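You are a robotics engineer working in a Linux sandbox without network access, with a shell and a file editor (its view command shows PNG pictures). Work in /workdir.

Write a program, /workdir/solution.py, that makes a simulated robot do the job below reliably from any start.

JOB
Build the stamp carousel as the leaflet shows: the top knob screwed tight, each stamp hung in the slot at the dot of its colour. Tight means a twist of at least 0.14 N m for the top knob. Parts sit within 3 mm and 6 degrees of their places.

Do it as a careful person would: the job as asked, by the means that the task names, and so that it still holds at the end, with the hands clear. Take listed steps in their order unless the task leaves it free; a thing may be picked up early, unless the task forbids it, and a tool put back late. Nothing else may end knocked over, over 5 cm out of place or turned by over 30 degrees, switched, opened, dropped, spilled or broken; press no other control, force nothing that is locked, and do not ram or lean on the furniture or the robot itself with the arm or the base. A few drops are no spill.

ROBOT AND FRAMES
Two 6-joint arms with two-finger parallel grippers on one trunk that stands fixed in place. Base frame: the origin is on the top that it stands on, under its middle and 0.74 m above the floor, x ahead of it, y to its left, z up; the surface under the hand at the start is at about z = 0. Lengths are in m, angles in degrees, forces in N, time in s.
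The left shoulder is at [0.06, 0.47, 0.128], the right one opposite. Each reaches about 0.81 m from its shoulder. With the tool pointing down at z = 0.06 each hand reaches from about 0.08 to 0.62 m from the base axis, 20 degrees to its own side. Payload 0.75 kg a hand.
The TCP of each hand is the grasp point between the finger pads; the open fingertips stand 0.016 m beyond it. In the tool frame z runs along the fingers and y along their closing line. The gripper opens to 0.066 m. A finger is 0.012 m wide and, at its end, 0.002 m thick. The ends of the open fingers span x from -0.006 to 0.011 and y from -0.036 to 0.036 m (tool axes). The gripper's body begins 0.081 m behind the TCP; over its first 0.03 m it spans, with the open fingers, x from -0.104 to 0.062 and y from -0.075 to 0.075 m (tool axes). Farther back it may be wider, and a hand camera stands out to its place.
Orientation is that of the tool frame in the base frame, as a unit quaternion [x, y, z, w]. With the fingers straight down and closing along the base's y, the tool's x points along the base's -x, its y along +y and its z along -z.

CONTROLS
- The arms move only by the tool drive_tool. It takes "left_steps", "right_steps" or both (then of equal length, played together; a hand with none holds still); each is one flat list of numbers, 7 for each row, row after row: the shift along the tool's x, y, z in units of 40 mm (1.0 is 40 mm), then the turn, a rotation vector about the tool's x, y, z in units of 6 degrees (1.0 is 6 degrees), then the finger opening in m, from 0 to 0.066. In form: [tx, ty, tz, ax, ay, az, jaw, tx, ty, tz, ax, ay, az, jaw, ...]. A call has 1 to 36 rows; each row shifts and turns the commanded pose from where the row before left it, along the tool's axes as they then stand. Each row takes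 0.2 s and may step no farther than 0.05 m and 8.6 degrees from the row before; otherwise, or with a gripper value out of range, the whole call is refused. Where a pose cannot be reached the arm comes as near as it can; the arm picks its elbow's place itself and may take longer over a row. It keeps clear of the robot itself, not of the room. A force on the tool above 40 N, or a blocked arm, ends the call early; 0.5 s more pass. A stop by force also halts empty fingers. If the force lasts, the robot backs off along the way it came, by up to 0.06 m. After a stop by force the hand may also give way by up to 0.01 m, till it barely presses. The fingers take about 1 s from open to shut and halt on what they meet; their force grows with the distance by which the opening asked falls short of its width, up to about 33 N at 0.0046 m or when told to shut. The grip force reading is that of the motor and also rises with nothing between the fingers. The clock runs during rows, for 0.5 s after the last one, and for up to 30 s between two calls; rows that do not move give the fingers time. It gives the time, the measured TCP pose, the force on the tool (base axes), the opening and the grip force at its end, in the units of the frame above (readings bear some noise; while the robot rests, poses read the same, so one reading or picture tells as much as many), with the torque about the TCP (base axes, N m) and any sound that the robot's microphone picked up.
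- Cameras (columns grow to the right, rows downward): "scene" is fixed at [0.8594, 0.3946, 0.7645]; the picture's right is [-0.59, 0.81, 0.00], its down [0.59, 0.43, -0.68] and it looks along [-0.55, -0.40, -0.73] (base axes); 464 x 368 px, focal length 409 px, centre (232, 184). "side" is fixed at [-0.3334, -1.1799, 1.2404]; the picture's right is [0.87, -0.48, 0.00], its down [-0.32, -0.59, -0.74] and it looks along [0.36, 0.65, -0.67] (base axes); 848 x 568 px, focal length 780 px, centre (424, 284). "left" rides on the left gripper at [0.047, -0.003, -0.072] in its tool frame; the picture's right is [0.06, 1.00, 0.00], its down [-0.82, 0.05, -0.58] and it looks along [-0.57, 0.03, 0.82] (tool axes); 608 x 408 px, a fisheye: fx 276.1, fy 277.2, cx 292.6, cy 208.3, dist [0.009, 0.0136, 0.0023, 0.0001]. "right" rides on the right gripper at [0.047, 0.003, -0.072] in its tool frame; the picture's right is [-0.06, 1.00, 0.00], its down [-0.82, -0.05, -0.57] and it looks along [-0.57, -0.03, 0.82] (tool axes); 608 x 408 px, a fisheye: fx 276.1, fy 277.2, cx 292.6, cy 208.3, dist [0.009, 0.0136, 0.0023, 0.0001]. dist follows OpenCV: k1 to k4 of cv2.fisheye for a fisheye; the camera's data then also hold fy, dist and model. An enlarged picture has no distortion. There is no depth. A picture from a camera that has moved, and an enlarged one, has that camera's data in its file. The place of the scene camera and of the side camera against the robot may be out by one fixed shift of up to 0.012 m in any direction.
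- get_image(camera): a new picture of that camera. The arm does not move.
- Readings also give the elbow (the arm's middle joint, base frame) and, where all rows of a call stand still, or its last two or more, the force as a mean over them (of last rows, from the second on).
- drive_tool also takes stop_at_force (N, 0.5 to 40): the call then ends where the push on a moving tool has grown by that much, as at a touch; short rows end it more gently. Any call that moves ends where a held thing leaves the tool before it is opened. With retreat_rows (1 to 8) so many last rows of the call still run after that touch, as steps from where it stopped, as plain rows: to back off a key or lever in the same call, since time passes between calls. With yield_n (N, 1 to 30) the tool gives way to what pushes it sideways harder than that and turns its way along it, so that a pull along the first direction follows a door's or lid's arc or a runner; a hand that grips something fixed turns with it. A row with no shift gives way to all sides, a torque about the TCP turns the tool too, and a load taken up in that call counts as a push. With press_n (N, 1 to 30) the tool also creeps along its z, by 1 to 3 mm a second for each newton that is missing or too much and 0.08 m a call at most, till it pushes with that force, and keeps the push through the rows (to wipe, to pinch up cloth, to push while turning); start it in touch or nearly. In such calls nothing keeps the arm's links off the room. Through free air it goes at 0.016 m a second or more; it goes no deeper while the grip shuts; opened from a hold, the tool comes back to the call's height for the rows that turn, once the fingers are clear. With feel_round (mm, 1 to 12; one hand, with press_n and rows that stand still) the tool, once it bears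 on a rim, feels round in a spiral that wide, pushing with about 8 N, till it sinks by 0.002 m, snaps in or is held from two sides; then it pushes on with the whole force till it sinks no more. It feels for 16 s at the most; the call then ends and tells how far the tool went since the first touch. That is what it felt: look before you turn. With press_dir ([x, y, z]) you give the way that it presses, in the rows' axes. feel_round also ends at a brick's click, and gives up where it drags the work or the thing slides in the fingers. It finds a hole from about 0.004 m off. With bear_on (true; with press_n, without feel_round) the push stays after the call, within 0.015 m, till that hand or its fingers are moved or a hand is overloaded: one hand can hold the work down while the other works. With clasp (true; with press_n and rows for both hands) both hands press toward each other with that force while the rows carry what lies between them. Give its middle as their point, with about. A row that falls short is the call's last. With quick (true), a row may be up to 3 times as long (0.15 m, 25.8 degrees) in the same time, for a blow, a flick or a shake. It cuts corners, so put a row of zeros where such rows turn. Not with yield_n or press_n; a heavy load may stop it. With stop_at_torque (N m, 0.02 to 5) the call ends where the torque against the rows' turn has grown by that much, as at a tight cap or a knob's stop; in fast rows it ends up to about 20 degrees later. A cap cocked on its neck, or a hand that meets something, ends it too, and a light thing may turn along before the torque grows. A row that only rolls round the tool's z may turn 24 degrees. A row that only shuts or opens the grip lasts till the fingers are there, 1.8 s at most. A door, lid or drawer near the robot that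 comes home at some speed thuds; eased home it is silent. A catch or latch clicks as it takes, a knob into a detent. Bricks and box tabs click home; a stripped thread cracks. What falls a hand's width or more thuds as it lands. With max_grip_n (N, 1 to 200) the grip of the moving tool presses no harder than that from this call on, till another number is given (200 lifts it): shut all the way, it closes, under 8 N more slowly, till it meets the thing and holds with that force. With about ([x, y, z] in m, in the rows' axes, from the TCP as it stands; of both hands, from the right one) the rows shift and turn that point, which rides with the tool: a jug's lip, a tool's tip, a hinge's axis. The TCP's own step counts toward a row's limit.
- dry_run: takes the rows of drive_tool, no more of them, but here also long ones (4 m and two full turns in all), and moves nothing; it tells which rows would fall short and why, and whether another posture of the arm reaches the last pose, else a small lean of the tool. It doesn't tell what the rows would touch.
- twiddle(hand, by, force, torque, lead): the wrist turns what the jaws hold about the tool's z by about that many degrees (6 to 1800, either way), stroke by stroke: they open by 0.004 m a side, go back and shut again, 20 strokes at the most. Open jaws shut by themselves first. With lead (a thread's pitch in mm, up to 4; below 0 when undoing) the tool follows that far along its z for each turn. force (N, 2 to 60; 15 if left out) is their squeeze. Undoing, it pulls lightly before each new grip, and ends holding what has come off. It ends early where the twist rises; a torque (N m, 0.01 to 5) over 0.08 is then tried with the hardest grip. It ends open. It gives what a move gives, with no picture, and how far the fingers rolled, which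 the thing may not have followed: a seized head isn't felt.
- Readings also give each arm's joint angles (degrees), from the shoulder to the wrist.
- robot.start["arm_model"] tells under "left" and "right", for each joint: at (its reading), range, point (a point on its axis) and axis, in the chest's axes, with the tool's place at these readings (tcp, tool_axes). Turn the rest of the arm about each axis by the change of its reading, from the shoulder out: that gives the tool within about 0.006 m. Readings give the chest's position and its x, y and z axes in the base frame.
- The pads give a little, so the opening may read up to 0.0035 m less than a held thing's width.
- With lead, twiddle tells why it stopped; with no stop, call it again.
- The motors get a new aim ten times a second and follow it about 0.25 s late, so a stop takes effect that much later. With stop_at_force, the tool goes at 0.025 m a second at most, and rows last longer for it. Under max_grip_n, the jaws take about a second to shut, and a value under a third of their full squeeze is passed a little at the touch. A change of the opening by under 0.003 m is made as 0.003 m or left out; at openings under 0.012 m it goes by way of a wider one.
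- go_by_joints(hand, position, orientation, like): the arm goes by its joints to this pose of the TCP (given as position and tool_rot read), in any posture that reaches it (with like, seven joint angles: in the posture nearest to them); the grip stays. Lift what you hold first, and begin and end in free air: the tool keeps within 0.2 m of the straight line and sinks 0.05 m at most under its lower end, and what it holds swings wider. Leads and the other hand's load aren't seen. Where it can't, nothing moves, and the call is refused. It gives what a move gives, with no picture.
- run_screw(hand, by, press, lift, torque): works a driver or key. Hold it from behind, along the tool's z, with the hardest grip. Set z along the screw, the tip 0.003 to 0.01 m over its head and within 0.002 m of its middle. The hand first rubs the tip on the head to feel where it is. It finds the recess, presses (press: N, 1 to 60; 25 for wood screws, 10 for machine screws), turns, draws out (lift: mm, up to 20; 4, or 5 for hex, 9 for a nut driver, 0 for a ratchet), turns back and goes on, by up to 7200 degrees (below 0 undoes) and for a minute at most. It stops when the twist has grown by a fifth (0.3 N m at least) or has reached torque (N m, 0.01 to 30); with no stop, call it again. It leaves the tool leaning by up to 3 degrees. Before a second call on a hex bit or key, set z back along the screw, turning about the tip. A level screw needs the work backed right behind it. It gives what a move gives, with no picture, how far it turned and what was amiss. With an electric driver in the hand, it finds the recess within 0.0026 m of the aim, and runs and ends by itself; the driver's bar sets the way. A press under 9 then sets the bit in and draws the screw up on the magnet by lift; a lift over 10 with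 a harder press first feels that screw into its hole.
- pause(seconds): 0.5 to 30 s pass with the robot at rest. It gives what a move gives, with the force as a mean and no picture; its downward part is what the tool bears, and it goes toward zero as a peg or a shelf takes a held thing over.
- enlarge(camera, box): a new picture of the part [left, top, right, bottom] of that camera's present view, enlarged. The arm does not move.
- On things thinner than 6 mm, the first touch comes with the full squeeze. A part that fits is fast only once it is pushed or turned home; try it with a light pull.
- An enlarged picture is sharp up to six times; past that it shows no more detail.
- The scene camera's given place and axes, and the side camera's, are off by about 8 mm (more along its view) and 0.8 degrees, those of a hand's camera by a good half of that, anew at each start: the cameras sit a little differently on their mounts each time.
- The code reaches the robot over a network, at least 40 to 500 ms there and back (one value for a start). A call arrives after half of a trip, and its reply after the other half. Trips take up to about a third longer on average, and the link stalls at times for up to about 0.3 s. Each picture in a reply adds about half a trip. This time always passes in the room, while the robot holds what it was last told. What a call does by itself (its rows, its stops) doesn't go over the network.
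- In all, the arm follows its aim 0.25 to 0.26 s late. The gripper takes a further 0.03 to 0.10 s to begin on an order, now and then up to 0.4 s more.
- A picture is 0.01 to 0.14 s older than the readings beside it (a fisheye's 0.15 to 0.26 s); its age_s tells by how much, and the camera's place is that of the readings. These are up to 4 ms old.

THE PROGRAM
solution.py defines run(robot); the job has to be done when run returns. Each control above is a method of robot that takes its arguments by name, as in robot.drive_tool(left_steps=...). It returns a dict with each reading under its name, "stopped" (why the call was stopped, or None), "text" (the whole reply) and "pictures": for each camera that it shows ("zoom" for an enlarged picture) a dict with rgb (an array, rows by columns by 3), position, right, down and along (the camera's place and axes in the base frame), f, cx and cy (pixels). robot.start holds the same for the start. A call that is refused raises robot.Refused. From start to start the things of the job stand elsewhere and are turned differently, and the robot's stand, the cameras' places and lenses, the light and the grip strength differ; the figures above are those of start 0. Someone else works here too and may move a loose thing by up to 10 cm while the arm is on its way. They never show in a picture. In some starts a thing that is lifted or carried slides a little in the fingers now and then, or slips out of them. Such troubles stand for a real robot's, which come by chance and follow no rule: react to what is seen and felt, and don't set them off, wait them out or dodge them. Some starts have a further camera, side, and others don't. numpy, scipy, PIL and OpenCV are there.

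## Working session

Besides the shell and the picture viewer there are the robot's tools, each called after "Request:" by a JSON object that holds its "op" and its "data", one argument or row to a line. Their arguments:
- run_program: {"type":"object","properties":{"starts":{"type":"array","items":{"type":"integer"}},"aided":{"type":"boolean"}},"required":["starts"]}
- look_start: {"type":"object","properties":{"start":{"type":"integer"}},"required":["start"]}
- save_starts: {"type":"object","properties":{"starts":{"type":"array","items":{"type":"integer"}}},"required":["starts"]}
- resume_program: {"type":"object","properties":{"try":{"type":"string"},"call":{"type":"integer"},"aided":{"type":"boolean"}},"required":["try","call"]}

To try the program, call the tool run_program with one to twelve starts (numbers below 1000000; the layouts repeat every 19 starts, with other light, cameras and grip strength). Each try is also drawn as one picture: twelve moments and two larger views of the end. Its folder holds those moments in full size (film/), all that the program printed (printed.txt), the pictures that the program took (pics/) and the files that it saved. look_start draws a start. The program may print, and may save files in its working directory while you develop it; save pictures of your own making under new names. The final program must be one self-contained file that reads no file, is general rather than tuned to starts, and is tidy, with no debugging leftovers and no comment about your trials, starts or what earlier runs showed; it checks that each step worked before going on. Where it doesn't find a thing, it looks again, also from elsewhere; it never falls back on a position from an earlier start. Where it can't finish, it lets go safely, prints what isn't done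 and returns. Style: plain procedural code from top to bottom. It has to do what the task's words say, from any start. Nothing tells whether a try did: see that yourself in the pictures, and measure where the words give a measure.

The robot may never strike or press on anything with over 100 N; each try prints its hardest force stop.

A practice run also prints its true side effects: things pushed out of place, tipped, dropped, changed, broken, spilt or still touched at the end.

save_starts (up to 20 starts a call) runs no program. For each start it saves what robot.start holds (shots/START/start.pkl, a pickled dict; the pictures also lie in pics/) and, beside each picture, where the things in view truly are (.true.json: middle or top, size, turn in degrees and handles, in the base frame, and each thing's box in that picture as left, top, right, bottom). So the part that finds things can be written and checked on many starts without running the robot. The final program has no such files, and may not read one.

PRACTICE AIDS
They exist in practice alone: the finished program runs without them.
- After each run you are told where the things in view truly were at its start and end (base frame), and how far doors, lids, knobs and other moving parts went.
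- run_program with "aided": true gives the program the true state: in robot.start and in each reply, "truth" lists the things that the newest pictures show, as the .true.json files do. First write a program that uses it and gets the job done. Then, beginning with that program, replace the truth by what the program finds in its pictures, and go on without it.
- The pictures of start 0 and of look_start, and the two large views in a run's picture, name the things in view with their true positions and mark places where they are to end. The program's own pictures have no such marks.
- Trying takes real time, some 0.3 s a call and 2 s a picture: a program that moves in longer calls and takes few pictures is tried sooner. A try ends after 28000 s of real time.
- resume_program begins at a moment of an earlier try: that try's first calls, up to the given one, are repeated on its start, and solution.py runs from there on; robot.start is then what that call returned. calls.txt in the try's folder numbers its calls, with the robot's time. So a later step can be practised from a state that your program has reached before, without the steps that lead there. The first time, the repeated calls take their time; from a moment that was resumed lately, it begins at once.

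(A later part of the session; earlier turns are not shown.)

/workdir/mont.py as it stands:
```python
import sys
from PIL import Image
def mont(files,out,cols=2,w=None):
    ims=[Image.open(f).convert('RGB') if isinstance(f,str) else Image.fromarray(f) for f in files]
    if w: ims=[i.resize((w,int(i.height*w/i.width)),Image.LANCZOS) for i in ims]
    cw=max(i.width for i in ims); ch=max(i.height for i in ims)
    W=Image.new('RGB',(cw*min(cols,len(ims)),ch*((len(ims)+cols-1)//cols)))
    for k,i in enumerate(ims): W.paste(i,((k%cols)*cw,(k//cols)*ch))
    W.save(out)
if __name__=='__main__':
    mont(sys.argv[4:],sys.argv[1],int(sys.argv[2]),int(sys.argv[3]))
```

View /workdir/pics/a.png

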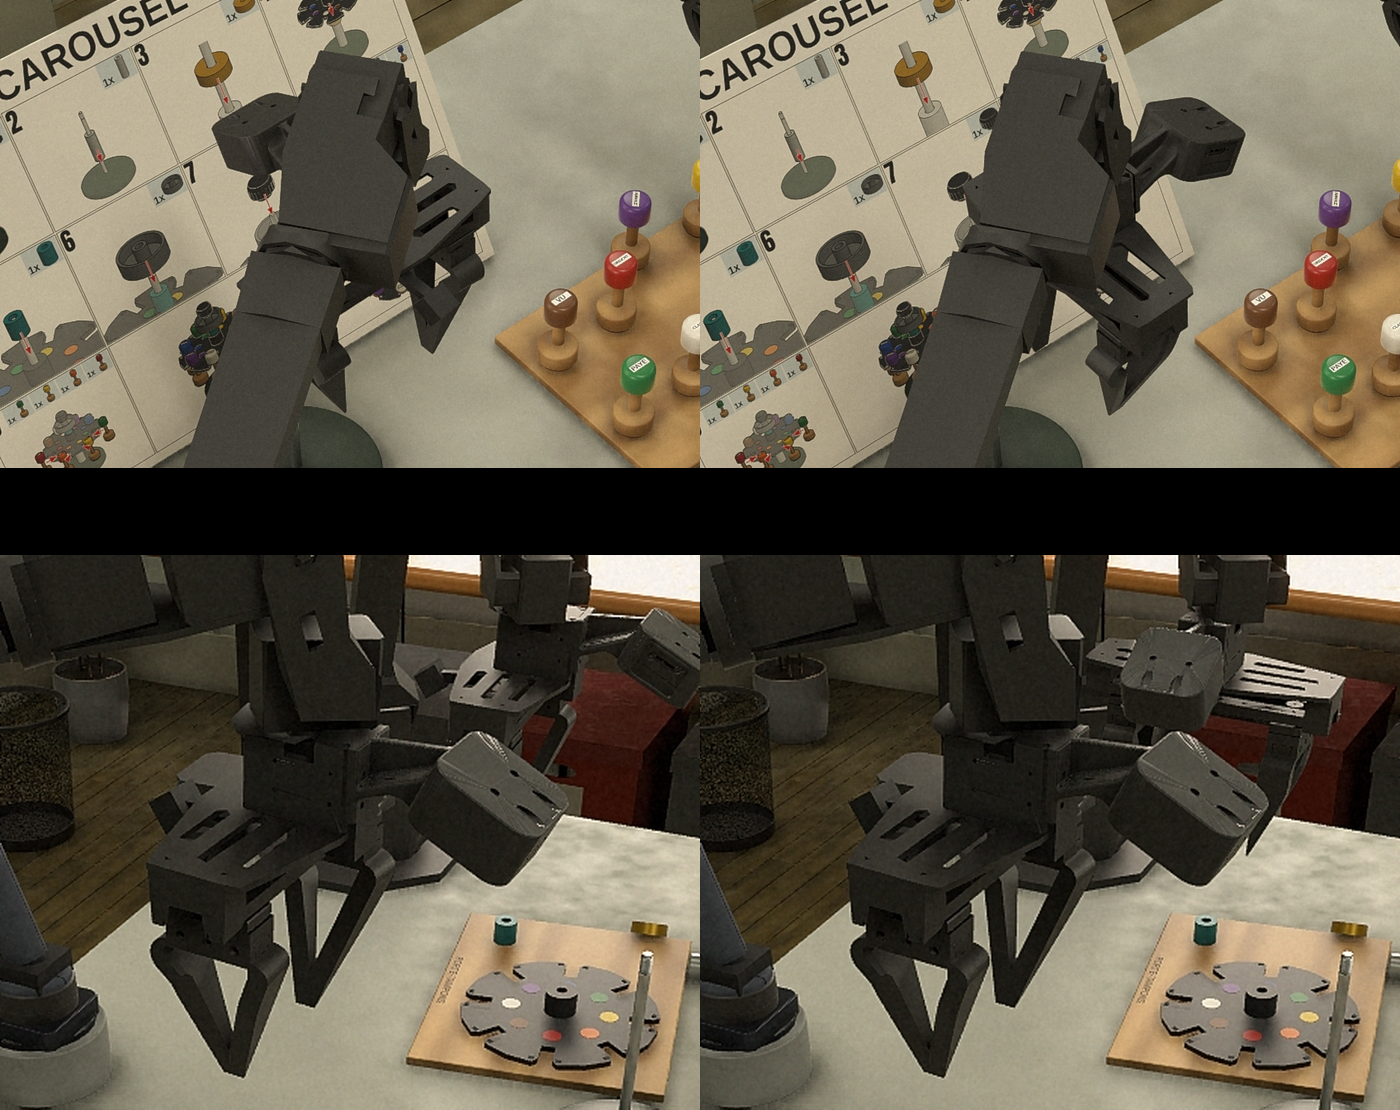

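View /workdir/pics/b.png

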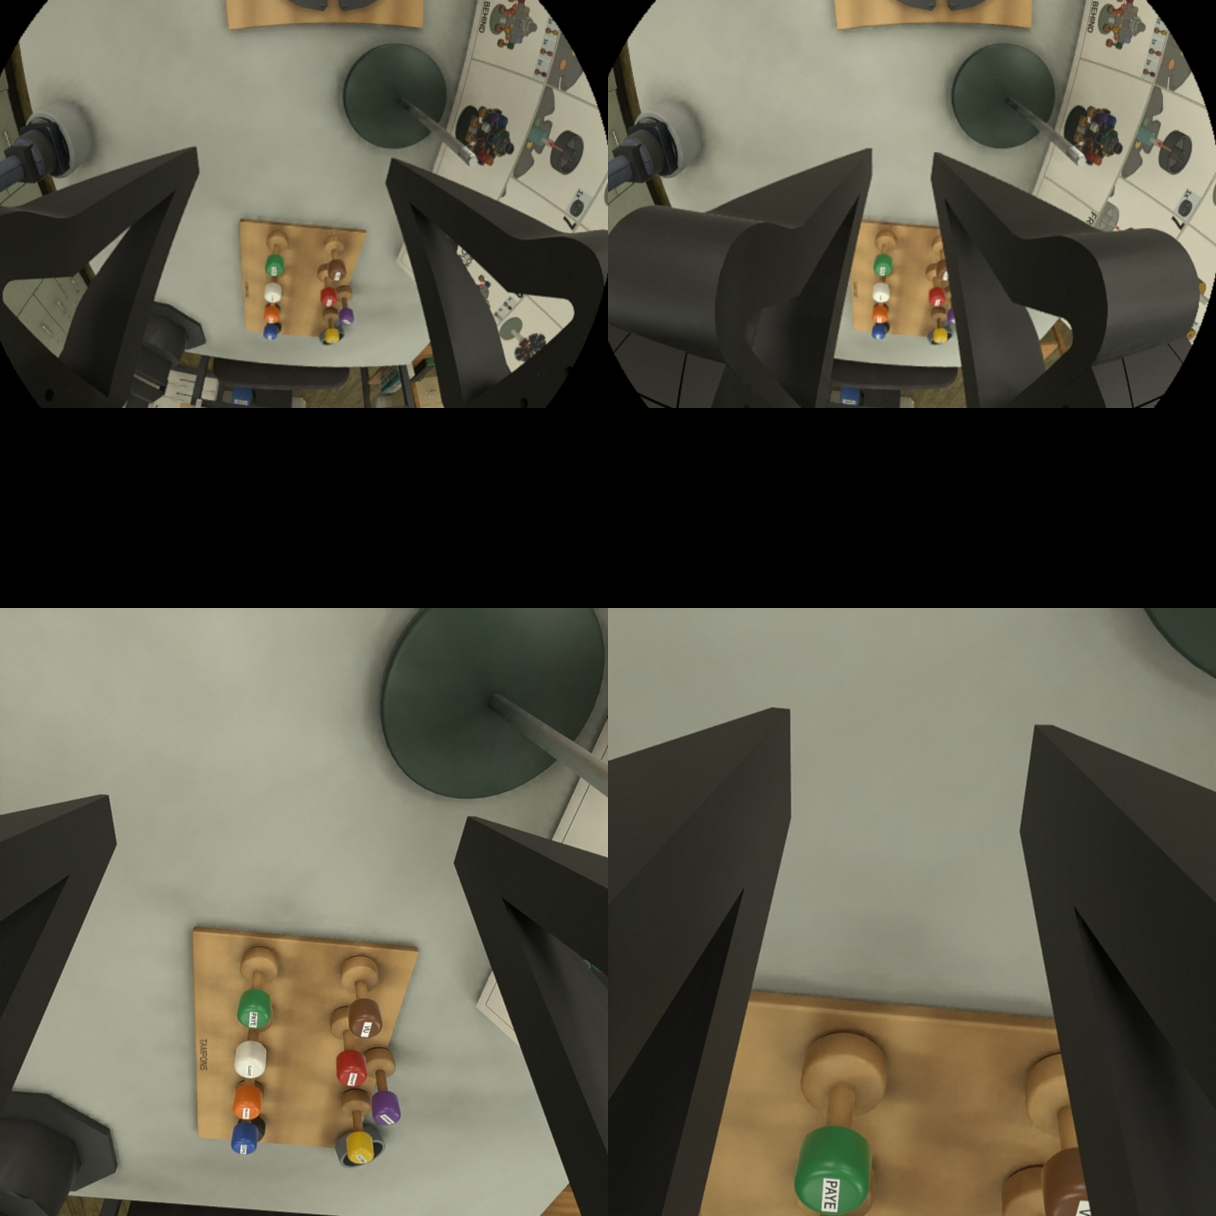

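```bash
mkdir -p /workdir/dev; cd /workdir; cat > dev/kin.py <<'E'
import numpy as np
from scipy.spatial.transform import Rotation as Rot
SIDE = {'left': 1.0, 'right': -1.0}
def rx(a):
    c, s = np.cos(a), np.sin(a); return np.array([[1, 0, 0], [0, c, -s], [0, s, c]])
def ry(a):
    c, s = np.cos(a), np.sin(a); return np.array([[c, 0, s], [0, 1, 0], [-s, 0, c]])
def rz(a):
    c, s = np.cos(a), np.sin(a); return np.array([[c, -s, 0], [s, c, 0], [0, 0, 1]])
UP = np.array([0.0595, 0, 0.3]); FORE = 0.3; HAND = 0.1998
TOOL = ry(np.pi/2)
def fk(hand, q, full=False):
    s = SIDE[hand]
    sh = np.array([0.06, 0.47*s, 0.128])
    R1 = rz(-s*q[0]); R2 = R1 @ ry(q[1]); el = sh + R2 @ UP
    R3 = R2 @ ry(q[2]-np.pi/2); R4 = R3 @ rx(-s*q[3]); wr = el + R3[:, 0]*FORE
    R5 = R4 @ ry(q[4]); R6 = R5 @ rx(-s*q[5]); p = wr + R5[:, 0]*HAND
    if full:
        return p, R6 @ TOOL, np.array([sh, sh, el, el, wr, wr]), np.array([[0, 0, -s], R1[:, 1], R1[:, 1], -s*R3[:, 0], R4[:, 1], -s*R5[:, 0]])
    return p, R6 @ TOOL
def jac(hand, q):
    p, R, P, A = fk(hand, q, True)
    return np.vstack([np.cross(A, p-P).T, A.T])
def ik(hand, p, R, q0):
    q = np.array(q0, float)
    for _ in range(30):
        pp, RR = fk(hand, q)
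        e = np.r_[p-pp, Rot.from_matrix(R @ RR.T).as_rotvec()]
        if np.abs(e).max() < 1e-7: break
        q += np.clip(np.linalg.solve(jac(hand, q), e), -.3, .3)
    return q
def joints(r, hand):
    return np.radians(np.delete(r[hand+'_joint angles'], 2))
def pose(r, hand):
    return np.array(r[hand+'_position']), Rot.from_quat(r[hand+'_tool_rot']).as_matrix()
E
cat > t2.py <<'E'
import sys; sys.path.insert(0,'dev')
from kin import *
import pickle
np.set_printoptions(precision=2,suppress=True,linewidth=160)
for i in range(0,19,3):
    s=pickle.load(open(f'shots/{i}/start.pkl','rb'))
    for h in SIDE:
        q=np.radians(np.delete(s['arm_model'][h]['at'],2))
        p,R=fk(h,q); P,RR=pose(s,h)
        c=s['pictures'][h]; Rc=np.array([c['right'],c['down'],c['along']]).T
        print(h,(p-P)*1e3,np.degrees(Rot.from_matrix(R@RR.T).as_rotvec()), R.T@(c['position']-P)*1e3, np.degrees(Rot.from_matrix(R.T@Rc).as_rotvec()))
E
python3 t2.py
cat dev/kin.py > solution.py; cat >> solution.py <<'E'
import pickle
def run(robot):
    log=[]
    h='left'
    R0=Rot.from_quat([0,1,0,0]).as_matrix()
    st={'p':np.array([0.33,0.2,0.2])}
    r = robot.go_by_joints(hand=h, position=list(st['p']), orientation=[0,1,0,0])
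    def mv(tag,*ds):
        rows=[]
        for d in ds:
            d=np.array(d,float)/1000; st['p']=st['p']+d
            rows+=list(R0.T@d/0.04)+[0,0,0,0.066]
        r=robot.drive_tool(left_steps=rows)
        log.append((tag,st['p'].copy(),{k:v for k,v in r.items() if k!='pictures'}))
    for i in range(12): mv('dn2',[0,0,-2])
    for i in range(12): mv('up2',[0,0,2])
    for i in range(6): mv('dn10',[0,0,-10])
    for i in range(6): mv('up10',[0,0,10])
    for i in range(3):
        mv('dn40',[0,0,-40]); mv('up40',[0,0,40])
    for i in range(3):
        mv('dn40s',*[[0,0,-4]]*10); mv('up40s',*[[0,0,4]]*10)
    for i in range(8): mv('re-x',[0,0,10],[0.5,0,0],[0,0,-5],[0,0,-5],[0,0,0])
    for i in range(8): mv('re-y',[0,0,10],[0,0.5,0],[0,0,-5],[0,0,-5],[0,0,0])
    for i in range(12): mv('dn.5',[0,0,-0.5])
    pickle.dump(log,open('log.pkl','wb'))
E
```

```text
left [-0.18  0.13 -0.14] [ 0.03  0.04 -0.01] [ 48.09  -2.45 -71.14] [-28.11 -26.51  83.5 ]
right [-0.15 -0.09  0.01] [0.02 0.08 0.05] [ 47.51   2.83 -71.78] [-26.89 -28.64  90.2 ]
left [-0.18  0.15 -0.1 ] [ 0.02  0.05 -0.  ] [ 47.96  -2.41 -71.12] [-28.11 -26.41  83.5 ]
right [-0.18 -0.09 -0.07] [-0.04  0.11 -0.04] [ 47.7    2.77 -71.46] [-26.86 -28.52  90.19]
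left [-0.    0.08 -0.15] [-0.02  0.14  0.02] [ 47.98  -2.55 -71.14] [-28.19 -26.38  83.56]
right [-0.04 -0.26  0.04] [0.02 0.06 0.03] [ 47.54   2.61 -71.6 ] [-27.   -28.47  90.24]
left [0.07 0.07 0.02] [-0.    0.07 -0.02] [ 47.8   -2.56 -71.41] [-28.03 -26.49  83.54]
right [-0.14  0.01 -0.  ] [-0.02  0.04  0.04] [ 49.71   2.94 -70.39] [-26.78 -28.61  90.21]
left [ 0.03 -0.05  0.05] [ 0.02  0.12 -0.02] [ 47.91  -2.67 -71.06] [-28.1  -26.53  83.56]
right [-0.23  0.14 -0.06] [0.05 0.01 0.02] [ 47.37   2.84 -71.33] [-26.85 -28.61  90.24]
left [-0.37  0.15  0.02] [ 0.03  0.14 -0.09] [ 48.22  -2.47 -71.44] [-28.12 -26.47  83.47]
right [-0.26 -0.05 -0.17] [0.02 0.04 0.02] [ 47.55   2.77 -71.53] [-26.88 -28.55  90.14]
left [-0.07 -0.05  0.08] [ 0.06  0.09 -0.03] [ 47.91  -2.52 -71.38] [-28.07 -26.48  83.53]
right [ 0.07  0.08 -0.23] [-0.07  0.12  0.02] [ 47.7    3.21 -71.26] [-26.86 -28.59  90.17]
```

Request:
{"op": "run_program", "data": {
  "starts": [3]
}}

```text
start 3: the program ran to its end; ended at 112 s after 77 calls; force stops 0; side effects: none; picture: runs/005_start3/film.png
truly, at the start (base frame, m): carousel foot middle [0.365, 0.01, 0.083], turned -90.0 degrees; chrome column middle [0.418, 0.372, 0.038], turned 144.0 degrees; brass bearing middle [0.352, 0.355, 0.013], turned -93.0 degrees; slotted plate middle [0.353, 0.242, 0.02], turned -93.0 degrees; teal collar middle [0.292, 0.358, 0.018], turned -93.0 degrees; clip dish middle [0.4, -0.388, 0.018], turned -90.0 degrees; round stamp middle [0.4, -0.2, 0.04], turned -90.0 degrees; round stamp middle [0.32, -0.258, 0.04], turned -90.0 degrees; round stamp middle [0.371, -0.312, 0.04], turned -94.0 degrees; round stamp middle [0.32, -0.142, 0.04], turned -90.0 degrees; round stamp middle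 [0.32, -0.316, 0.04], turned -90.0 degrees; round stamp middle [0.504, -0.27, 0.013], turned 92.0 degrees; round stamp middle [0.32, -0.2, 0.04], turned -90.0 degrees; round stamp middle [0.4, -0.142, 0.04], turned -90.0 degrees; top knob middle [0.339, -0.377, 0.019], turned 44.0 degrees; carousel parts board middle [0.348, 0.275, 0.004], turned -93.0 degrees
truly, at the end (base frame, m): carousel foot middle [0.365, 0.01, 0.083], turned -90.0 degrees; chrome column middle [0.418, 0.372, 0.038], turned 144.0 degrees; brass bearing middle [0.352, 0.355, 0.013], turned -93.0 degrees; slotted plate middle [0.353, 0.242, 0.02], turned -93.0 degrees; teal collar middle [0.292, 0.358, 0.018], turned -93.0 degrees; clip dish middle [0.4, -0.388, 0.018], turned -90.0 degrees; round stamp middle [0.4, -0.2, 0.04], turned -90.0 degrees; round stamp middle [0.32, -0.258, 0.04], turned -90.0 degrees; round stamp middle [0.371, -0.312, 0.04], turned -94.0 degrees; round stamp middle [0.32, -0.142, 0.04], turned -90.0 degrees; round stamp middle [0.32, -0.316, 0.04], turned -90.0 degrees; round stamp middle [0.504, -0.27, 0.013], turned 92.0 degrees; round stamp middle [0.32, -0.2, 0.04], turned -90.0 degrees; round stamp middle [0.4, -0.142, 0.04], turned -90.0 degrees; top knob middle [0.339, -0.377, 0.019], turned 44.0 degrees; carousel parts board middle [0.348, 0.275, 0.004], turned -93.0 degrees
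```

```bash
cd /workdir; cat > t3.py <<'E'
import sys; sys.path.insert(0,'dev')
from kin import *
import pickle
np.set_printoptions(precision=2,suppress=True,linewidth=160,floatmode='fixed',sign=' ')
log=pickle.load(open(sys.argv[1],'rb'))
R0=Rot.from_quat([0,1,0,0]).as_matrix()
for tag,pc,r in log:
    q=joints(r,'left'); p,R=pose(r,'left'); q=ik('left',p,R,q); qc=ik('left',pc,R0,q)
    tau=jac('left',q).T@np.r_[r['left_wrist_force'],r['left_torque']]
    print(f'{tag:6s}',np.round((p-pc)*1e3,1),np.degrees(qc)[[0,1,2,4]],np.degrees(q-qc)[[0,1,2,4]],tau[[0,1,2,4]])
E
python3 t3.py runs/005_start3/log.pkl
```

```text
dn2    [ 0.20 -0.80 -9.00] [ 45.00   4.50  90.21  85.29] [ 0.11  1.42 -0.09  0.37] [-0.20 -0.47 -3.24 -1.84]
dn2    [  0.20  -0.20 -10.10] [ 45.00   4.53  90.55  84.92] [ 0.00  1.32  0.25  0.05] [-0.25  0.18 -2.96 -2.00]
dn2    [ 0.60 -0.60 -9.40] [ 45.00   4.57  90.89  84.55] [ 0.00  1.42 -0.02  0.21] [ 0.32 -0.37 -3.01 -1.73]
dn2    [ 0.00 -0.30 -9.40] [ 45.00   4.60  91.22  84.17] [ 0.03  1.31  0.13  0.18] [ 0.11 -0.31 -3.14 -1.84]
dn2    [ 0.40 -0.40 -8.40] [ 45.00   4.64  91.56  83.80] [ 0.00  1.36 -0.13  0.39] [ 0.43  0.06 -2.46 -1.57]
dn2    [ 0.10 -0.40 -7.80] [ 45.00   4.69  91.89  83.43] [ 0.03  1.21 -0.05  0.30] [-0.10 -0.11 -2.71 -1.64]
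dn2    [ 0.20 -0.50 -7.30] [ 45.00   4.73  92.21  83.06] [-0.01  1.18 -0.11  0.31] [ 0.28 -0.08 -2.40 -1.44]
dn2    [ 0.10 -0.40 -7.10] [ 45.00   4.78  92.54  82.68] [ 0.03  1.10 -0.04  0.24] [-0.16 -0.29 -2.44 -1.34]
dn2    [-0.10 -0.10 -7.00] [ 45.00   4.83  92.86  82.31] [ 0.02  1.04  0.02  0.24] [ 0.19 -0.35 -2.24 -1.17]
dn2    [-0.20  0.00 -6.40] [ 45.00   4.88  93.18  81.94] [ 0.02  1.00 -0.05  0.35] [-0.00 -0.27 -2.27 -1.20]
dn2    [ 0.10 -0.30 -6.00] [ 45.00   4.93  93.50  81.57] [ 0.02  0.97 -0.09  0.25] [-0.00 -0.39 -2.03 -1.01]
dn2    [ 0.00 -0.10 -5.90] [ 45.00   4.99  93.81  81.20] [ 0.01  0.93 -0.06  0.26] [-0.09 -1.07 -2.66 -1.08]
up2    [ 0.00 -0.10 -7.90] [ 45.00   4.93  93.50  81.57] [ 0.01  0.99  0.26 -0.11] [ 0.10 -0.04 -1.43 -1.01]
up2    [-0.40  0.40 -9.90] [ 45.00   4.88  93.18  81.94] [ 0.00  1.03  0.59 -0.32] [-0.08  0.74 -0.39 -0.91]
up2    [ -1.40   1.30 -11.60] [ 45.00   4.83  92.86  82.31] [ 0.06  1.08  0.85 -0.24] [-0.47  1.40  1.10 -0.19]
up2    [ -1.90   1.70 -13.10] [ 45.00   4.78  92.54  82.68] [ 0.02  1.16  1.05 -0.27] [-0.12  1.75  1.70 -0.04]
up2    [ -2.20   2.20 -14.40] [ 45.00   4.73  92.21  83.06] [-0.04  1.13  1.34 -0.45] [ 0.00  1.76  1.16 -0.38]
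up2    [ -1.70   1.60 -14.00] [ 45.00   4.69  91.89  83.43] [ 0.01  1.20  1.18 -0.43] [ 0.12  1.45  1.38 -0.07]
up2    [ -1.90   1.60 -14.30] [ 45.00   4.64  91.56  83.80] [-0.01  1.22  1.21 -0.40] [-0.10  1.91  1.53 -0.21]
up2    [ -1.60   1.40 -14.40] [ 45.00   4.60  91.22  84.17] [-0.02  1.27  1.16 -0.40] [ 0.07  1.74  1.40 -0.23]
up2    [ -1.70   1.50 -14.90] [ 45.00   4.57  90.89  84.55] [ 0.02  1.29  1.22 -0.41] [-0.03  1.83  1.22 -0.40]
up2    [ -1.70   1.20 -15.10] [ 45.00   4.53  90.55  84.92] [ 0.06  1.32  1.22 -0.44] [-0.14  1.62  0.92 -0.47]
up2    [ -1.10   1.10 -15.30] [ 45.00   4.50  90.21  85.29] [ 0.00  1.40  1.15 -0.45] [ 0.06  1.95  1.36 -0.35]
up2    [ -1.10   0.90 -14.30] [ 45.00   4.47  89.86  85.67] [-0.02  1.34  1.05 -0.36] [-0.16  1.57  1.34 -0.15]
dn10   [-0.10 -0.10 -8.50] [ 45.00   4.64  91.56  83.80] [ 0.02  1.26  0.02  0.34] [ 0.12 -0.33 -2.82 -1.62]
dn10   [-0.30  0.50 -7.10] [ 45.00   4.88  93.18  81.94] [-0.02  0.94  0.16  0.19] [ 0.30 -0.58 -2.41 -1.21]
dn10   [-0.80  0.70 -5.30] [ 45.00   5.17  94.73  80.09] [ 0.01  0.72  0.11  0.31] [-0.07 -0.56 -2.23 -1.04]
dn10   [-1.30  1.20 -2.60] [ 45.00   5.53  96.22  78.25] [ 0.01  0.30  0.13  0.39] [-0.21 -0.73 -1.50 -0.43]
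dn10   [-1.10  1.30 -0.90] [ 45.00   5.94  97.64  76.42] [-0.02  0.04  0.13  0.32] [ 0.12 -1.02 -0.87  0.19]
dn10   [-0.90  0.90 -0.40] [ 45.00   6.41  98.99  74.60] [-0.00  0.10 -0.05  0.44] [-0.13 -1.25 -1.18  0.06]
up10   [-2.60  2.80 -9.00] [ 45.00   5.94  97.64  76.42] [-0.02  0.55  1.06 -0.32] [ 0.10  0.93  2.18  0.77]
up10   [ -2.10   2.00 -11.70] [ 45.00   5.53  96.22  78.25] [ 0.01  0.99  1.01 -0.38] [ 0.05  1.13  1.66  0.30]
up10   [ -2.10   2.30 -15.00] [ 45.00   5.17  94.73  80.09] [-0.02  1.33  1.21 -0.43] [ 0.06  1.62  1.11 -0.28]
up10   [ -1.80   2.00 -15.80] [ 45.00   4.88  93.18  81.94] [ 0.02  1.41  1.25 -0.48] [ 0.00  1.98  1.32 -0.40]
up10   [ -1.60   1.50 -15.80] [ 45.00   4.64  91.56  83.80] [ 0.05  1.42  1.24 -0.47] [-0.09  1.76  0.96 -0.50]
up10   [ -1.30   1.30 -15.20] [ 45.00   4.47  89.86  85.67] [ 0.04  1.38  1.16 -0.36] [ 0.11  1.47  0.91 -0.38]
dn40   [-1.00  0.80 -1.30] [ 45.00   5.53  96.22  78.25] [ 0.02  0.23 -0.05  0.46] [ 0.08 -1.00 -1.37 -0.26]
up40   [ -1.80   1.80 -14.20] [ 45.00   4.47  89.86  85.67] [-0.00  1.17  1.24 -0.31] [-0.22  1.60  0.69 -0.59]
dn40   [-2.00  0.60 -0.70] [ 45.00   5.53  96.22  78.25] [ 0.19  0.05  0.07  0.45] [ 0.18 -1.04 -0.99  0.06]
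up40   [ -3.20   1.70 -14.30] [ 45.00   4.47  89.86  85.67] [ 0.20  0.95  1.55 -0.47] [-0.05  1.70  1.26 -0.23]
dn40   [-2.00  1.30  0.30] [ 45.00   5.53  96.22  78.25] [ 0.12 -0.08  0.04  0.60] [ 0.17 -1.15 -1.18 -0.02]
up40   [ -2.70   1.70 -14.40] [ 45.00   4.47  89.86  85.67] [ 0.10  0.97  1.55 -0.57] [ 0.24  1.86  1.07 -0.50]
dn40s  [-1.20  0.10 -0.70] [ 45.00   5.53  96.22  78.25] [ 0.07  0.22 -0.15  0.50] [ 0.09 -1.13 -1.31 -0.08]
up40s  [ -1.60   0.50 -14.40] [ 45.00   4.47  89.86  85.67] [ 0.16  1.33  1.08 -0.38] [-0.13  1.68  1.56 -0.06]
dn40s  [-0.80 -0.10 -1.00] [ 45.00   5.53  96.22  78.25] [ 0.09  0.26 -0.14  0.37] [-0.14 -1.40 -1.58 -0.13]
up40s  [ -1.40   0.30 -13.70] [ 45.00   4.47  89.86  85.67] [ 0.11  1.31  0.96 -0.33] [ 0.03  1.69  1.34 -0.22]
dn40s  [-0.70 -0.20 -0.70] [ 45.00   5.53  96.22  78.25] [ 0.14  0.33 -0.29  0.53] [-0.30 -1.22 -1.29 -0.03]
up40s  [ -1.70   0.80 -14.90] [ 45.00   4.47  89.86  85.67] [ 0.09  1.34  1.16 -0.39] [ 0.13  1.64  1.19 -0.30]
re-x   [-0.30 -0.90 -9.20] [ 44.95   4.54  89.78  85.69] [ 0.08  1.26  0.16  0.12] [-0.35 -0.20 -2.57 -1.50]
re-x   [-0.20 -0.80 -8.10] [ 44.89   4.60  89.69  85.71] [ 0.06  1.24 -0.03  0.33] [ 0.09 -0.45 -3.03 -1.70]
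re-x   [-0.40 -0.70 -8.30] [ 44.84   4.67  89.60  85.73] [ 0.16  1.20  0.06  0.28] [ 0.25 -0.62 -2.75 -1.40]
re-x   [ 0.00 -1.20 -6.60] [ 44.79   4.74  89.52  85.74] [ 0.13  1.13 -0.18  0.35] [ 0.03 -0.56 -2.09 -0.93]
re-x   [-1.50 -0.70 -7.90] [ 44.74   4.81  89.43  85.76] [ 0.23  0.99  0.25  0.22] [ 0.08 -0.26 -1.75 -0.96]
re-x   [-0.50 -1.20 -6.30] [ 44.68   4.87  89.34  85.78] [ 0.18  0.95 -0.01  0.20] [-0.10 -0.38 -2.05 -1.03]
re-x   [-0.30 -0.90 -5.30] [ 44.63   4.94  89.26  85.80] [ 0.13  0.92 -0.16  0.38] [ 0.24 -0.48 -2.05 -0.99]
re-x   [-0.30 -1.10 -4.80] [ 44.58   5.01  89.17  85.82] [ 0.15  0.83 -0.14  0.29] [-0.11 -0.61 -1.95 -0.82]
re-y   [-1.10 -0.70 -7.30] [ 44.53   4.94  89.25  85.80] [ 0.19  0.92  0.21  0.16] [ 0.20 -0.67 -2.35 -1.08]
re-y   [-1.40 -0.60 -8.00] [ 44.47   4.88  89.34  85.78] [ 0.21  0.88  0.40  0.01] [-0.10 -0.39 -2.20 -1.13]
re-y   [-0.60 -1.00 -6.80] [ 44.42   4.81  89.43  85.76] [ 0.17  1.02 -0.01  0.28] [-0.07 -0.59 -2.51 -1.25]
re-y   [-0.70 -1.40 -7.00] [ 44.37   4.74  89.51  85.75] [ 0.27  1.12 -0.09  0.35] [ 0.09 -0.45 -2.50 -1.33]
re-y   [-0.70 -0.70 -7.80] [ 44.31   4.68  89.60  85.73] [ 0.15  1.09  0.10  0.27] [-0.33 -0.50 -2.79 -1.49]
re-y   [-0.20 -0.90 -8.50] [ 44.26   4.61  89.68  85.71] [ 0.12  1.31 -0.05  0.36] [ 0.31 -0.59 -2.86 -1.49]
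re-y   [ 0.20 -1.20 -8.50] [ 44.21   4.54  89.77  85.69] [ 0.12  1.40 -0.17  0.38] [ 0.29 -0.29 -2.55 -1.44]
re-y   [ 0.20 -1.00 -9.20] [ 44.15   4.48  89.85  85.67] [ 0.10  1.39 -0.01  0.24] [-0.09 -0.37 -2.96 -1.71]
dn.5   [ 0.20 -1.00 -8.70] [ 44.15   4.48  89.94  85.58] [ 0.10  1.38 -0.10  0.34] [-0.01 -1.01 -3.27 -1.56]
dn.5   [ 0.40 -1.20 -8.50] [ 44.15   4.49  90.02  85.48] [ 0.10  1.44 -0.21  0.39] [ 0.40 -0.22 -2.75 -1.60]
dn.5   [ 0.20 -0.90 -9.00] [ 44.15   4.50  90.11  85.39] [ 0.09  1.38 -0.04  0.28] [ 0.42 -0.33 -2.76 -1.55]
dn.5   [ 0.50 -1.20 -8.60] [ 44.15   4.51  90.20  85.30] [ 0.09  1.35 -0.07  0.19] [ 0.29 -0.44 -2.79 -1.52]
dn.5   [ 0.50 -1.20 -8.10] [ 44.15   4.51  90.28  85.20] [ 0.09  1.34 -0.16  0.28] [ 0.27 -0.10 -2.38 -1.43]
dn.5   [ 0.50 -1.20 -7.60] [ 44.15   4.52  90.37  85.11] [ 0.09  1.33 -0.25  0.37] [ 0.16 -0.28 -2.50 -1.43]
dn.5   [-0.20 -0.50 -9.20] [ 44.15   4.53  90.45  85.02] [ 0.08  1.29  0.12  0.21] [-0.37 -0.35 -2.92 -1.64]
dn.5   [-0.20 -0.50 -8.70] [ 44.15   4.54  90.54  84.92] [ 0.08  1.28  0.04  0.30] [ 0.06 -0.26 -2.52 -1.43]
dn.5   [-0.20 -0.50 -8.20] [ 44.15   4.55  90.62  84.83] [ 0.08  1.27 -0.05  0.40] [-0.10 -0.17 -2.36 -1.34]
dn.5   [ 0.00 -0.80 -8.20] [ 44.15   4.56  90.71  84.74] [ 0.10  1.34 -0.14  0.42] [-0.09 -0.33 -2.70 -1.53]
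dn.5   [ 0.00 -0.80 -7.70] [ 44.15   4.57  90.79  84.64] [ 0.10  1.33 -0.22  0.51] [ 0.03 -0.43 -2.73 -1.48]
dn.5   [ 0.10 -0.90 -7.40] [ 44.15   4.57  90.88  84.55] [ 0.09  1.24 -0.17  0.39] [-0.13 -0.50 -2.72 -1.42]
```

```bash
cd /workdir; cat > dev/mv.py <<'E'
import pickle
DOWN = Rot.from_quat([0,1,0,0]).as_matrix()
def orient(yaw=0, pitch=0, roll=0):
    return rz(np.radians(yaw)) @ DOWN @ ry(np.radians(pitch)) @ rx(np.radians(roll))
class A: pass
def rows_to(p0,R0,p1,R1,jaw,step=0.03,ang=7.5):
    rv=Rot.from_matrix(R0.T@R1).as_rotvec()
    n=max(1,int(np.ceil(max(np.linalg.norm(p1-p0)/step,np.degrees(np.linalg.norm(rv))/ang))))
    rows=[];R=R0
    for i in range(n):
        rows.append(list(R.T@(p1-p0)/n/0.04)+list(np.degrees(rv)/n/6)+[jaw])
        R=R@Rot.from_rotvec(rv/n).as_matrix()
    return rows
CMD={}
LOG=[]
def start(robot,h,p,R):
    r=robot.go_by_joints(hand=h,position=list(p),orientation=list(Rot.from_matrix(R).as_quat()))
    CMD[h]=[np.array(p,float),R,0.066]
    return r
def move(robot,h,p,R=None,jaw=None,step=0.03,**kw):
    c=CMD[h]; p=np.array(p,float); R=c[1] if R is None else R; jaw=c[2] if jaw is None else jaw
    rows=rows_to(c[0],c[1],p,R,jaw,step)
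    for i in range(0,len(rows),36):
        r=robot.drive_tool(**{h+'_steps':[float(x) for w in rows[i:i+36] for x in w]},**kw)
    CMD[h]=[p,R,jaw]
    if r['stopped']: print('stopped',r['stopped'])
    return r
def snap(robot,h,r,tag,box=None,cam=None):
    if box is None: pic=robot.get_image(camera=cam or h)['pictures'][cam or h]
    else: pic=robot.enlarge(camera=cam or h,box=box)['pictures']['zoom']
    LOG.append(dict(tag=tag,hand=h,r={k:v for k,v in r.items() if k!='pictures'},pic=pic,cmd=list(CMD[h])))
def save(): pickle.dump(LOG,open('log.pkl','wb'))
E
cat dev/kin.py dev/mv.py > solution.py; cat >> solution.py <<'E'
def run(robot):
    h='right'
    start(robot,'left',[0.2,0.55,0.3],DOWN)
    start(robot,h,[0.3,-0.2,0.28],DOWN)
    def go(tag,p,R):
        move(robot,h,p,R); r=robot.pause(seconds=0.5); snap(robot,h,r,tag)
    for p in [(0.3,-0.2,0.28),(0.3,-0.1,0.25),(0.3,-0.03,0.23),(0.3,-0.1,0.25),(0.3,-0.2,0.28),(0.3,-0.3,0.28),(0.3,-0.2,0.28),(0.36,-0.2,0.28),(0.3,-0.2,0.28),(0.24,-0.2,0.28),(0.3,-0.2,0.28),(0.3,-0.2,0.22),(0.3,-0.2,0.17),(0.3,-0.2,0.13),(0.3,-0.2,0.17),(0.3,-0.2,0.22),(0.22,-0.2,0.15),(0.2,-0.05,0.15),(0.2,-0.05,0.22),(0.22,-0.35,0.2),(0.36,-0.35,0.2)]:
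        go('pos',p,DOWN)
    for y in [0,30,60,90,135,180,135,90,60,30,0,-30,-60,-90,-60,-30,0]:
        go('yaw',(0.3,-0.17,0.25),orient(y))
    for y,pt,ro in [(0,-15,0),(0,-30,0),(0,-45,0),(0,-15,0),(0,0,0),(0,0,15),(0,0,30),(0,0,0),(0,0,-15),(0,0,-30),(0,0,0),(0,10,0)]:
        go('tilt',(0.26,-0.17,0.22),orient(y,pt,ro))
    save()
E
```

```text
(no output)
```

Request:
{"op": "run_program", "data": {
  "starts": [3,5,15]
}}

```text
start 3: the program ran to its end; ended at 191 s after 152 calls; force stops 0; side effects: none; picture: runs/006_start3/film.png
truly, at the start (base frame, m): carousel foot middle [0.365, 0.01, 0.083], turned -90.0 degrees; chrome column middle [0.418, 0.372, 0.038], turned 144.0 degrees; brass bearing middle [0.352, 0.355, 0.013], turned -93.0 degrees; slotted plate middle [0.353, 0.242, 0.02], turned -93.0 degrees; teal collar middle [0.292, 0.358, 0.018], turned -93.0 degrees; clip dish middle [0.4, -0.388, 0.018], turned -90.0 degrees; round stamp middle [0.4, -0.2, 0.04], turned -90.0 degrees; round stamp middle [0.32, -0.258, 0.04], turned -90.0 degrees; round stamp middle [0.371, -0.312, 0.04], turned -94.0 degrees; round stamp middle [0.32, -0.142, 0.04], turned -90.0 degrees; round stamp middle [0.32, -0.316, 0.04], turned -90.0 degrees; round stamp middle [0.504, -0.27, 0.013], turned 92.0 degrees; round stamp middle [0.32, -0.2, 0.04], turned -90.0 degrees; round stamp middle [0.4, -0.142, 0.04], turned -90.0 degrees; top knob middle [0.339, -0.377, 0.019], turned 44.0 degrees; carousel parts board middle [0.348, 0.275, 0.004], turned -93.0 degrees
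truly, at the end (base frame, m): carousel foot middle [0.365, 0.01, 0.083], turned -90.0 degrees; chrome column middle [0.418, 0.372, 0.038], turned 144.0 degrees; brass bearing middle [0.352, 0.355, 0.013], turned -93.0 degrees; slotted plate middle [0.353, 0.242, 0.02], turned -93.0 degrees; teal collar middle [0.292, 0.358, 0.018], turned -93.0 degrees; clip dish middle [0.4, -0.388, 0.018], turned -90.0 degrees; round stamp middle [0.4, -0.2, 0.04], turned -90.0 degrees; round stamp middle [0.32, -0.258, 0.04], turned -90.0 degrees; round stamp middle [0.371, -0.312, 0.04], turned -94.0 degrees; round stamp middle [0.32, -0.142, 0.04], turned -90.0 degrees; round stamp middle [0.32, -0.316, 0.04], turned -90.0 degrees; round stamp middle [0.504, -0.27, 0.013], turned 92.0 degrees; round stamp middle [0.32, -0.2, 0.04], turned -90.0 degrees; round stamp middle [0.4, -0.142, 0.04], turned -90.0 degrees; top knob middle [0.339, -0.377, 0.019], turned 44.0 degrees; stamp board middle [0.355, -0.27, 0.004], turned -90.0 degrees

start 5: the program ran to its end; ended at 126 s after 152 calls; force stops 0; side effects: none; picture: runs/006_start5/film.png
truly, at the start (base frame, m): carousel foot middle [0.365, 0.01, 0.083], turned -90.0 degrees; chrome column middle [0.404, 0.335, 0.038], turned -10.0 degrees; brass bearing middle [0.461, 0.343, 0.011], turned 151.0 degrees; slotted plate middle [0.339, 0.225, 0.02], turned -100.0 degrees; teal collar middle [0.294, 0.348, 0.018], turned -100.0 degrees; clip dish middle [0.4, -0.388, 0.018], turned -90.0 degrees; round stamp middle [0.4, -0.2, 0.04], turned -90.0 degrees; round stamp middle [0.32, -0.258, 0.04], turned -90.0 degrees; round stamp middle [0.338, -0.306, 0.04], turned -107.0 degrees; round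 stamp middle [0.32, -0.142, 0.04], turned -90.0 degrees; round stamp middle [0.27, -0.31, 0.04], turned -146.0 degrees; round stamp middle [0.433, -0.269, 0.04], turned 69.0 degrees; round stamp middle [0.32, -0.2, 0.04], turned -90.0 degrees; round stamp middle [0.4, -0.142, 0.04], turned -90.0 degrees; top knob middle [0.32, -0.388, 0.019], turned 0.0 degrees; stamp board middle [0.355, -0.27, 0.004], turned -90.0 degrees
truly, at the end (base frame, m): carousel foot middle [0.365, 0.01, 0.083], turned -90.0 degrees; chrome column middle [0.404, 0.335, 0.038], turned -10.0 degrees; brass bearing middle [0.461, 0.343, 0.011], turned 151.0 degrees; slotted plate middle [0.339, 0.225, 0.02], turned -100.0 degrees; teal collar middle [0.294, 0.348, 0.018], turned -100.0 degrees; clip dish middle [0.4, -0.388, 0.018], turned -90.0 degrees; round stamp middle [0.4, -0.2, 0.04], turned -90.0 degrees; round stamp middle [0.32, -0.258, 0.04], turned -90.0 degrees; round stamp middle [0.338, -0.306, 0.04], turned -107.0 degrees; round stamp middle [0.32, -0.142, 0.04], turned -90.0 degrees; round stamp middle [0.27, -0.31, 0.04], turned -146.0 degrees; round stamp middle [0.433, -0.269, 0.04], turned 69.0 degrees; round stamp middle [0.32, -0.2, 0.04], turned -90.0 degrees; round stamp middle [0.4, -0.142, 0.04], turned -90.0 degrees; top knob middle [0.32, -0.388, 0.019], turned 0.0 degrees; stamp board middle [0.355, -0.27, 0.004], turned -90.0 degrees

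start 15: the program ran to its end; ended at 192 s after 152 calls; force stops 0; side effects: none; picture: runs/006_start15/film.png
truly, at the start (base frame, m): carousel foot middle [0.365, 0.01, 0.083], turned -90.0 degrees; chrome column middle [0.41, 0.385, 0.038], turned 35.0 degrees; brass bearing middle [0.334, 0.351, 0.013], turned -93.0 degrees; slotted plate middle [0.333, 0.238, 0.02], turned -93.0 degrees; teal collar middle [0.274, 0.355, 0.018], turned -93.0 degrees; clip dish middle [0.441, -0.352, 0.018], turned -9.0 degrees; round stamp middle [0.4, -0.2, 0.04], turned -90.0 degrees; round stamp middle [0.283, -0.249, 0.04], turned -146.0 degrees; round stamp middle [0.375, -0.316, 0.04], turned 34.0 degrees; round stamp middle [0.32, -0.142, 0.04], turned -90.0 degrees; round stamp middle [0.295, -0.314, 0.04], turned -17.0 degrees; round stamp middle [0.4, -0.258, 0.04], turned -90.0 degrees; round stamp middle [0.32, -0.2, 0.04], turned -90.0 degrees; round stamp middle [0.4, -0.142, 0.04], turned -90.0 degrees; top knob middle [0.33, -0.411, 0.019], turned 134.0 degrees; stamp board middle [0.355, -0.27, 0.004], turned -90.0 degrees
truly, at the end (base frame, m): carousel foot middle [0.365, 0.01, 0.083], turned -90.0 degrees; chrome column middle [0.41, 0.385, 0.038], turned 35.0 degrees; brass bearing middle [0.334, 0.351, 0.013], turned -93.0 degrees; slotted plate middle [0.333, 0.238, 0.02], turned -93.0 degrees; teal collar middle [0.274, 0.355, 0.018], turned -93.0 degrees; clip dish middle [0.441, -0.352, 0.018], turned -9.0 degrees; round stamp middle [0.4, -0.2, 0.04], turned -90.0 degrees; round stamp middle [0.283, -0.249, 0.04], turned -146.0 degrees; round stamp middle [0.375, -0.316, 0.04], turned 34.0 degrees; round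 stamp middle [0.32, -0.142, 0.04], turned -90.0 degrees; round stamp middle [0.295, -0.314, 0.04], turned -17.0 degrees; round stamp middle [0.4, -0.258, 0.04], turned -90.0 degrees; round stamp middle [0.32, -0.2, 0.04], turned -90.0 degrees; round stamp middle [0.4, -0.142, 0.04], turned -90.0 degrees; top knob middle [0.33, -0.411, 0.019], turned 134.0 degrees; stamp board middle [0.355, -0.27, 0.004], turned -90.0 degrees
```

```bash
cd /workdir; ls runs; python3 -c "
import pickle,glob
from mont import mont
ims=[]
for d in sorted(glob.glob('runs/00[678]*')):
    L=pickle.load(open(d+'/log.pkl','rb'))
    ims+=[L[i]['pic']['rgb'] for i in (0,13,40)]
mont(ims,'pics/a.png',3,500)
"
```

```text
002_start2
003_start2
004_start2
005_start3
006_start15
006_start3
006_start5
```

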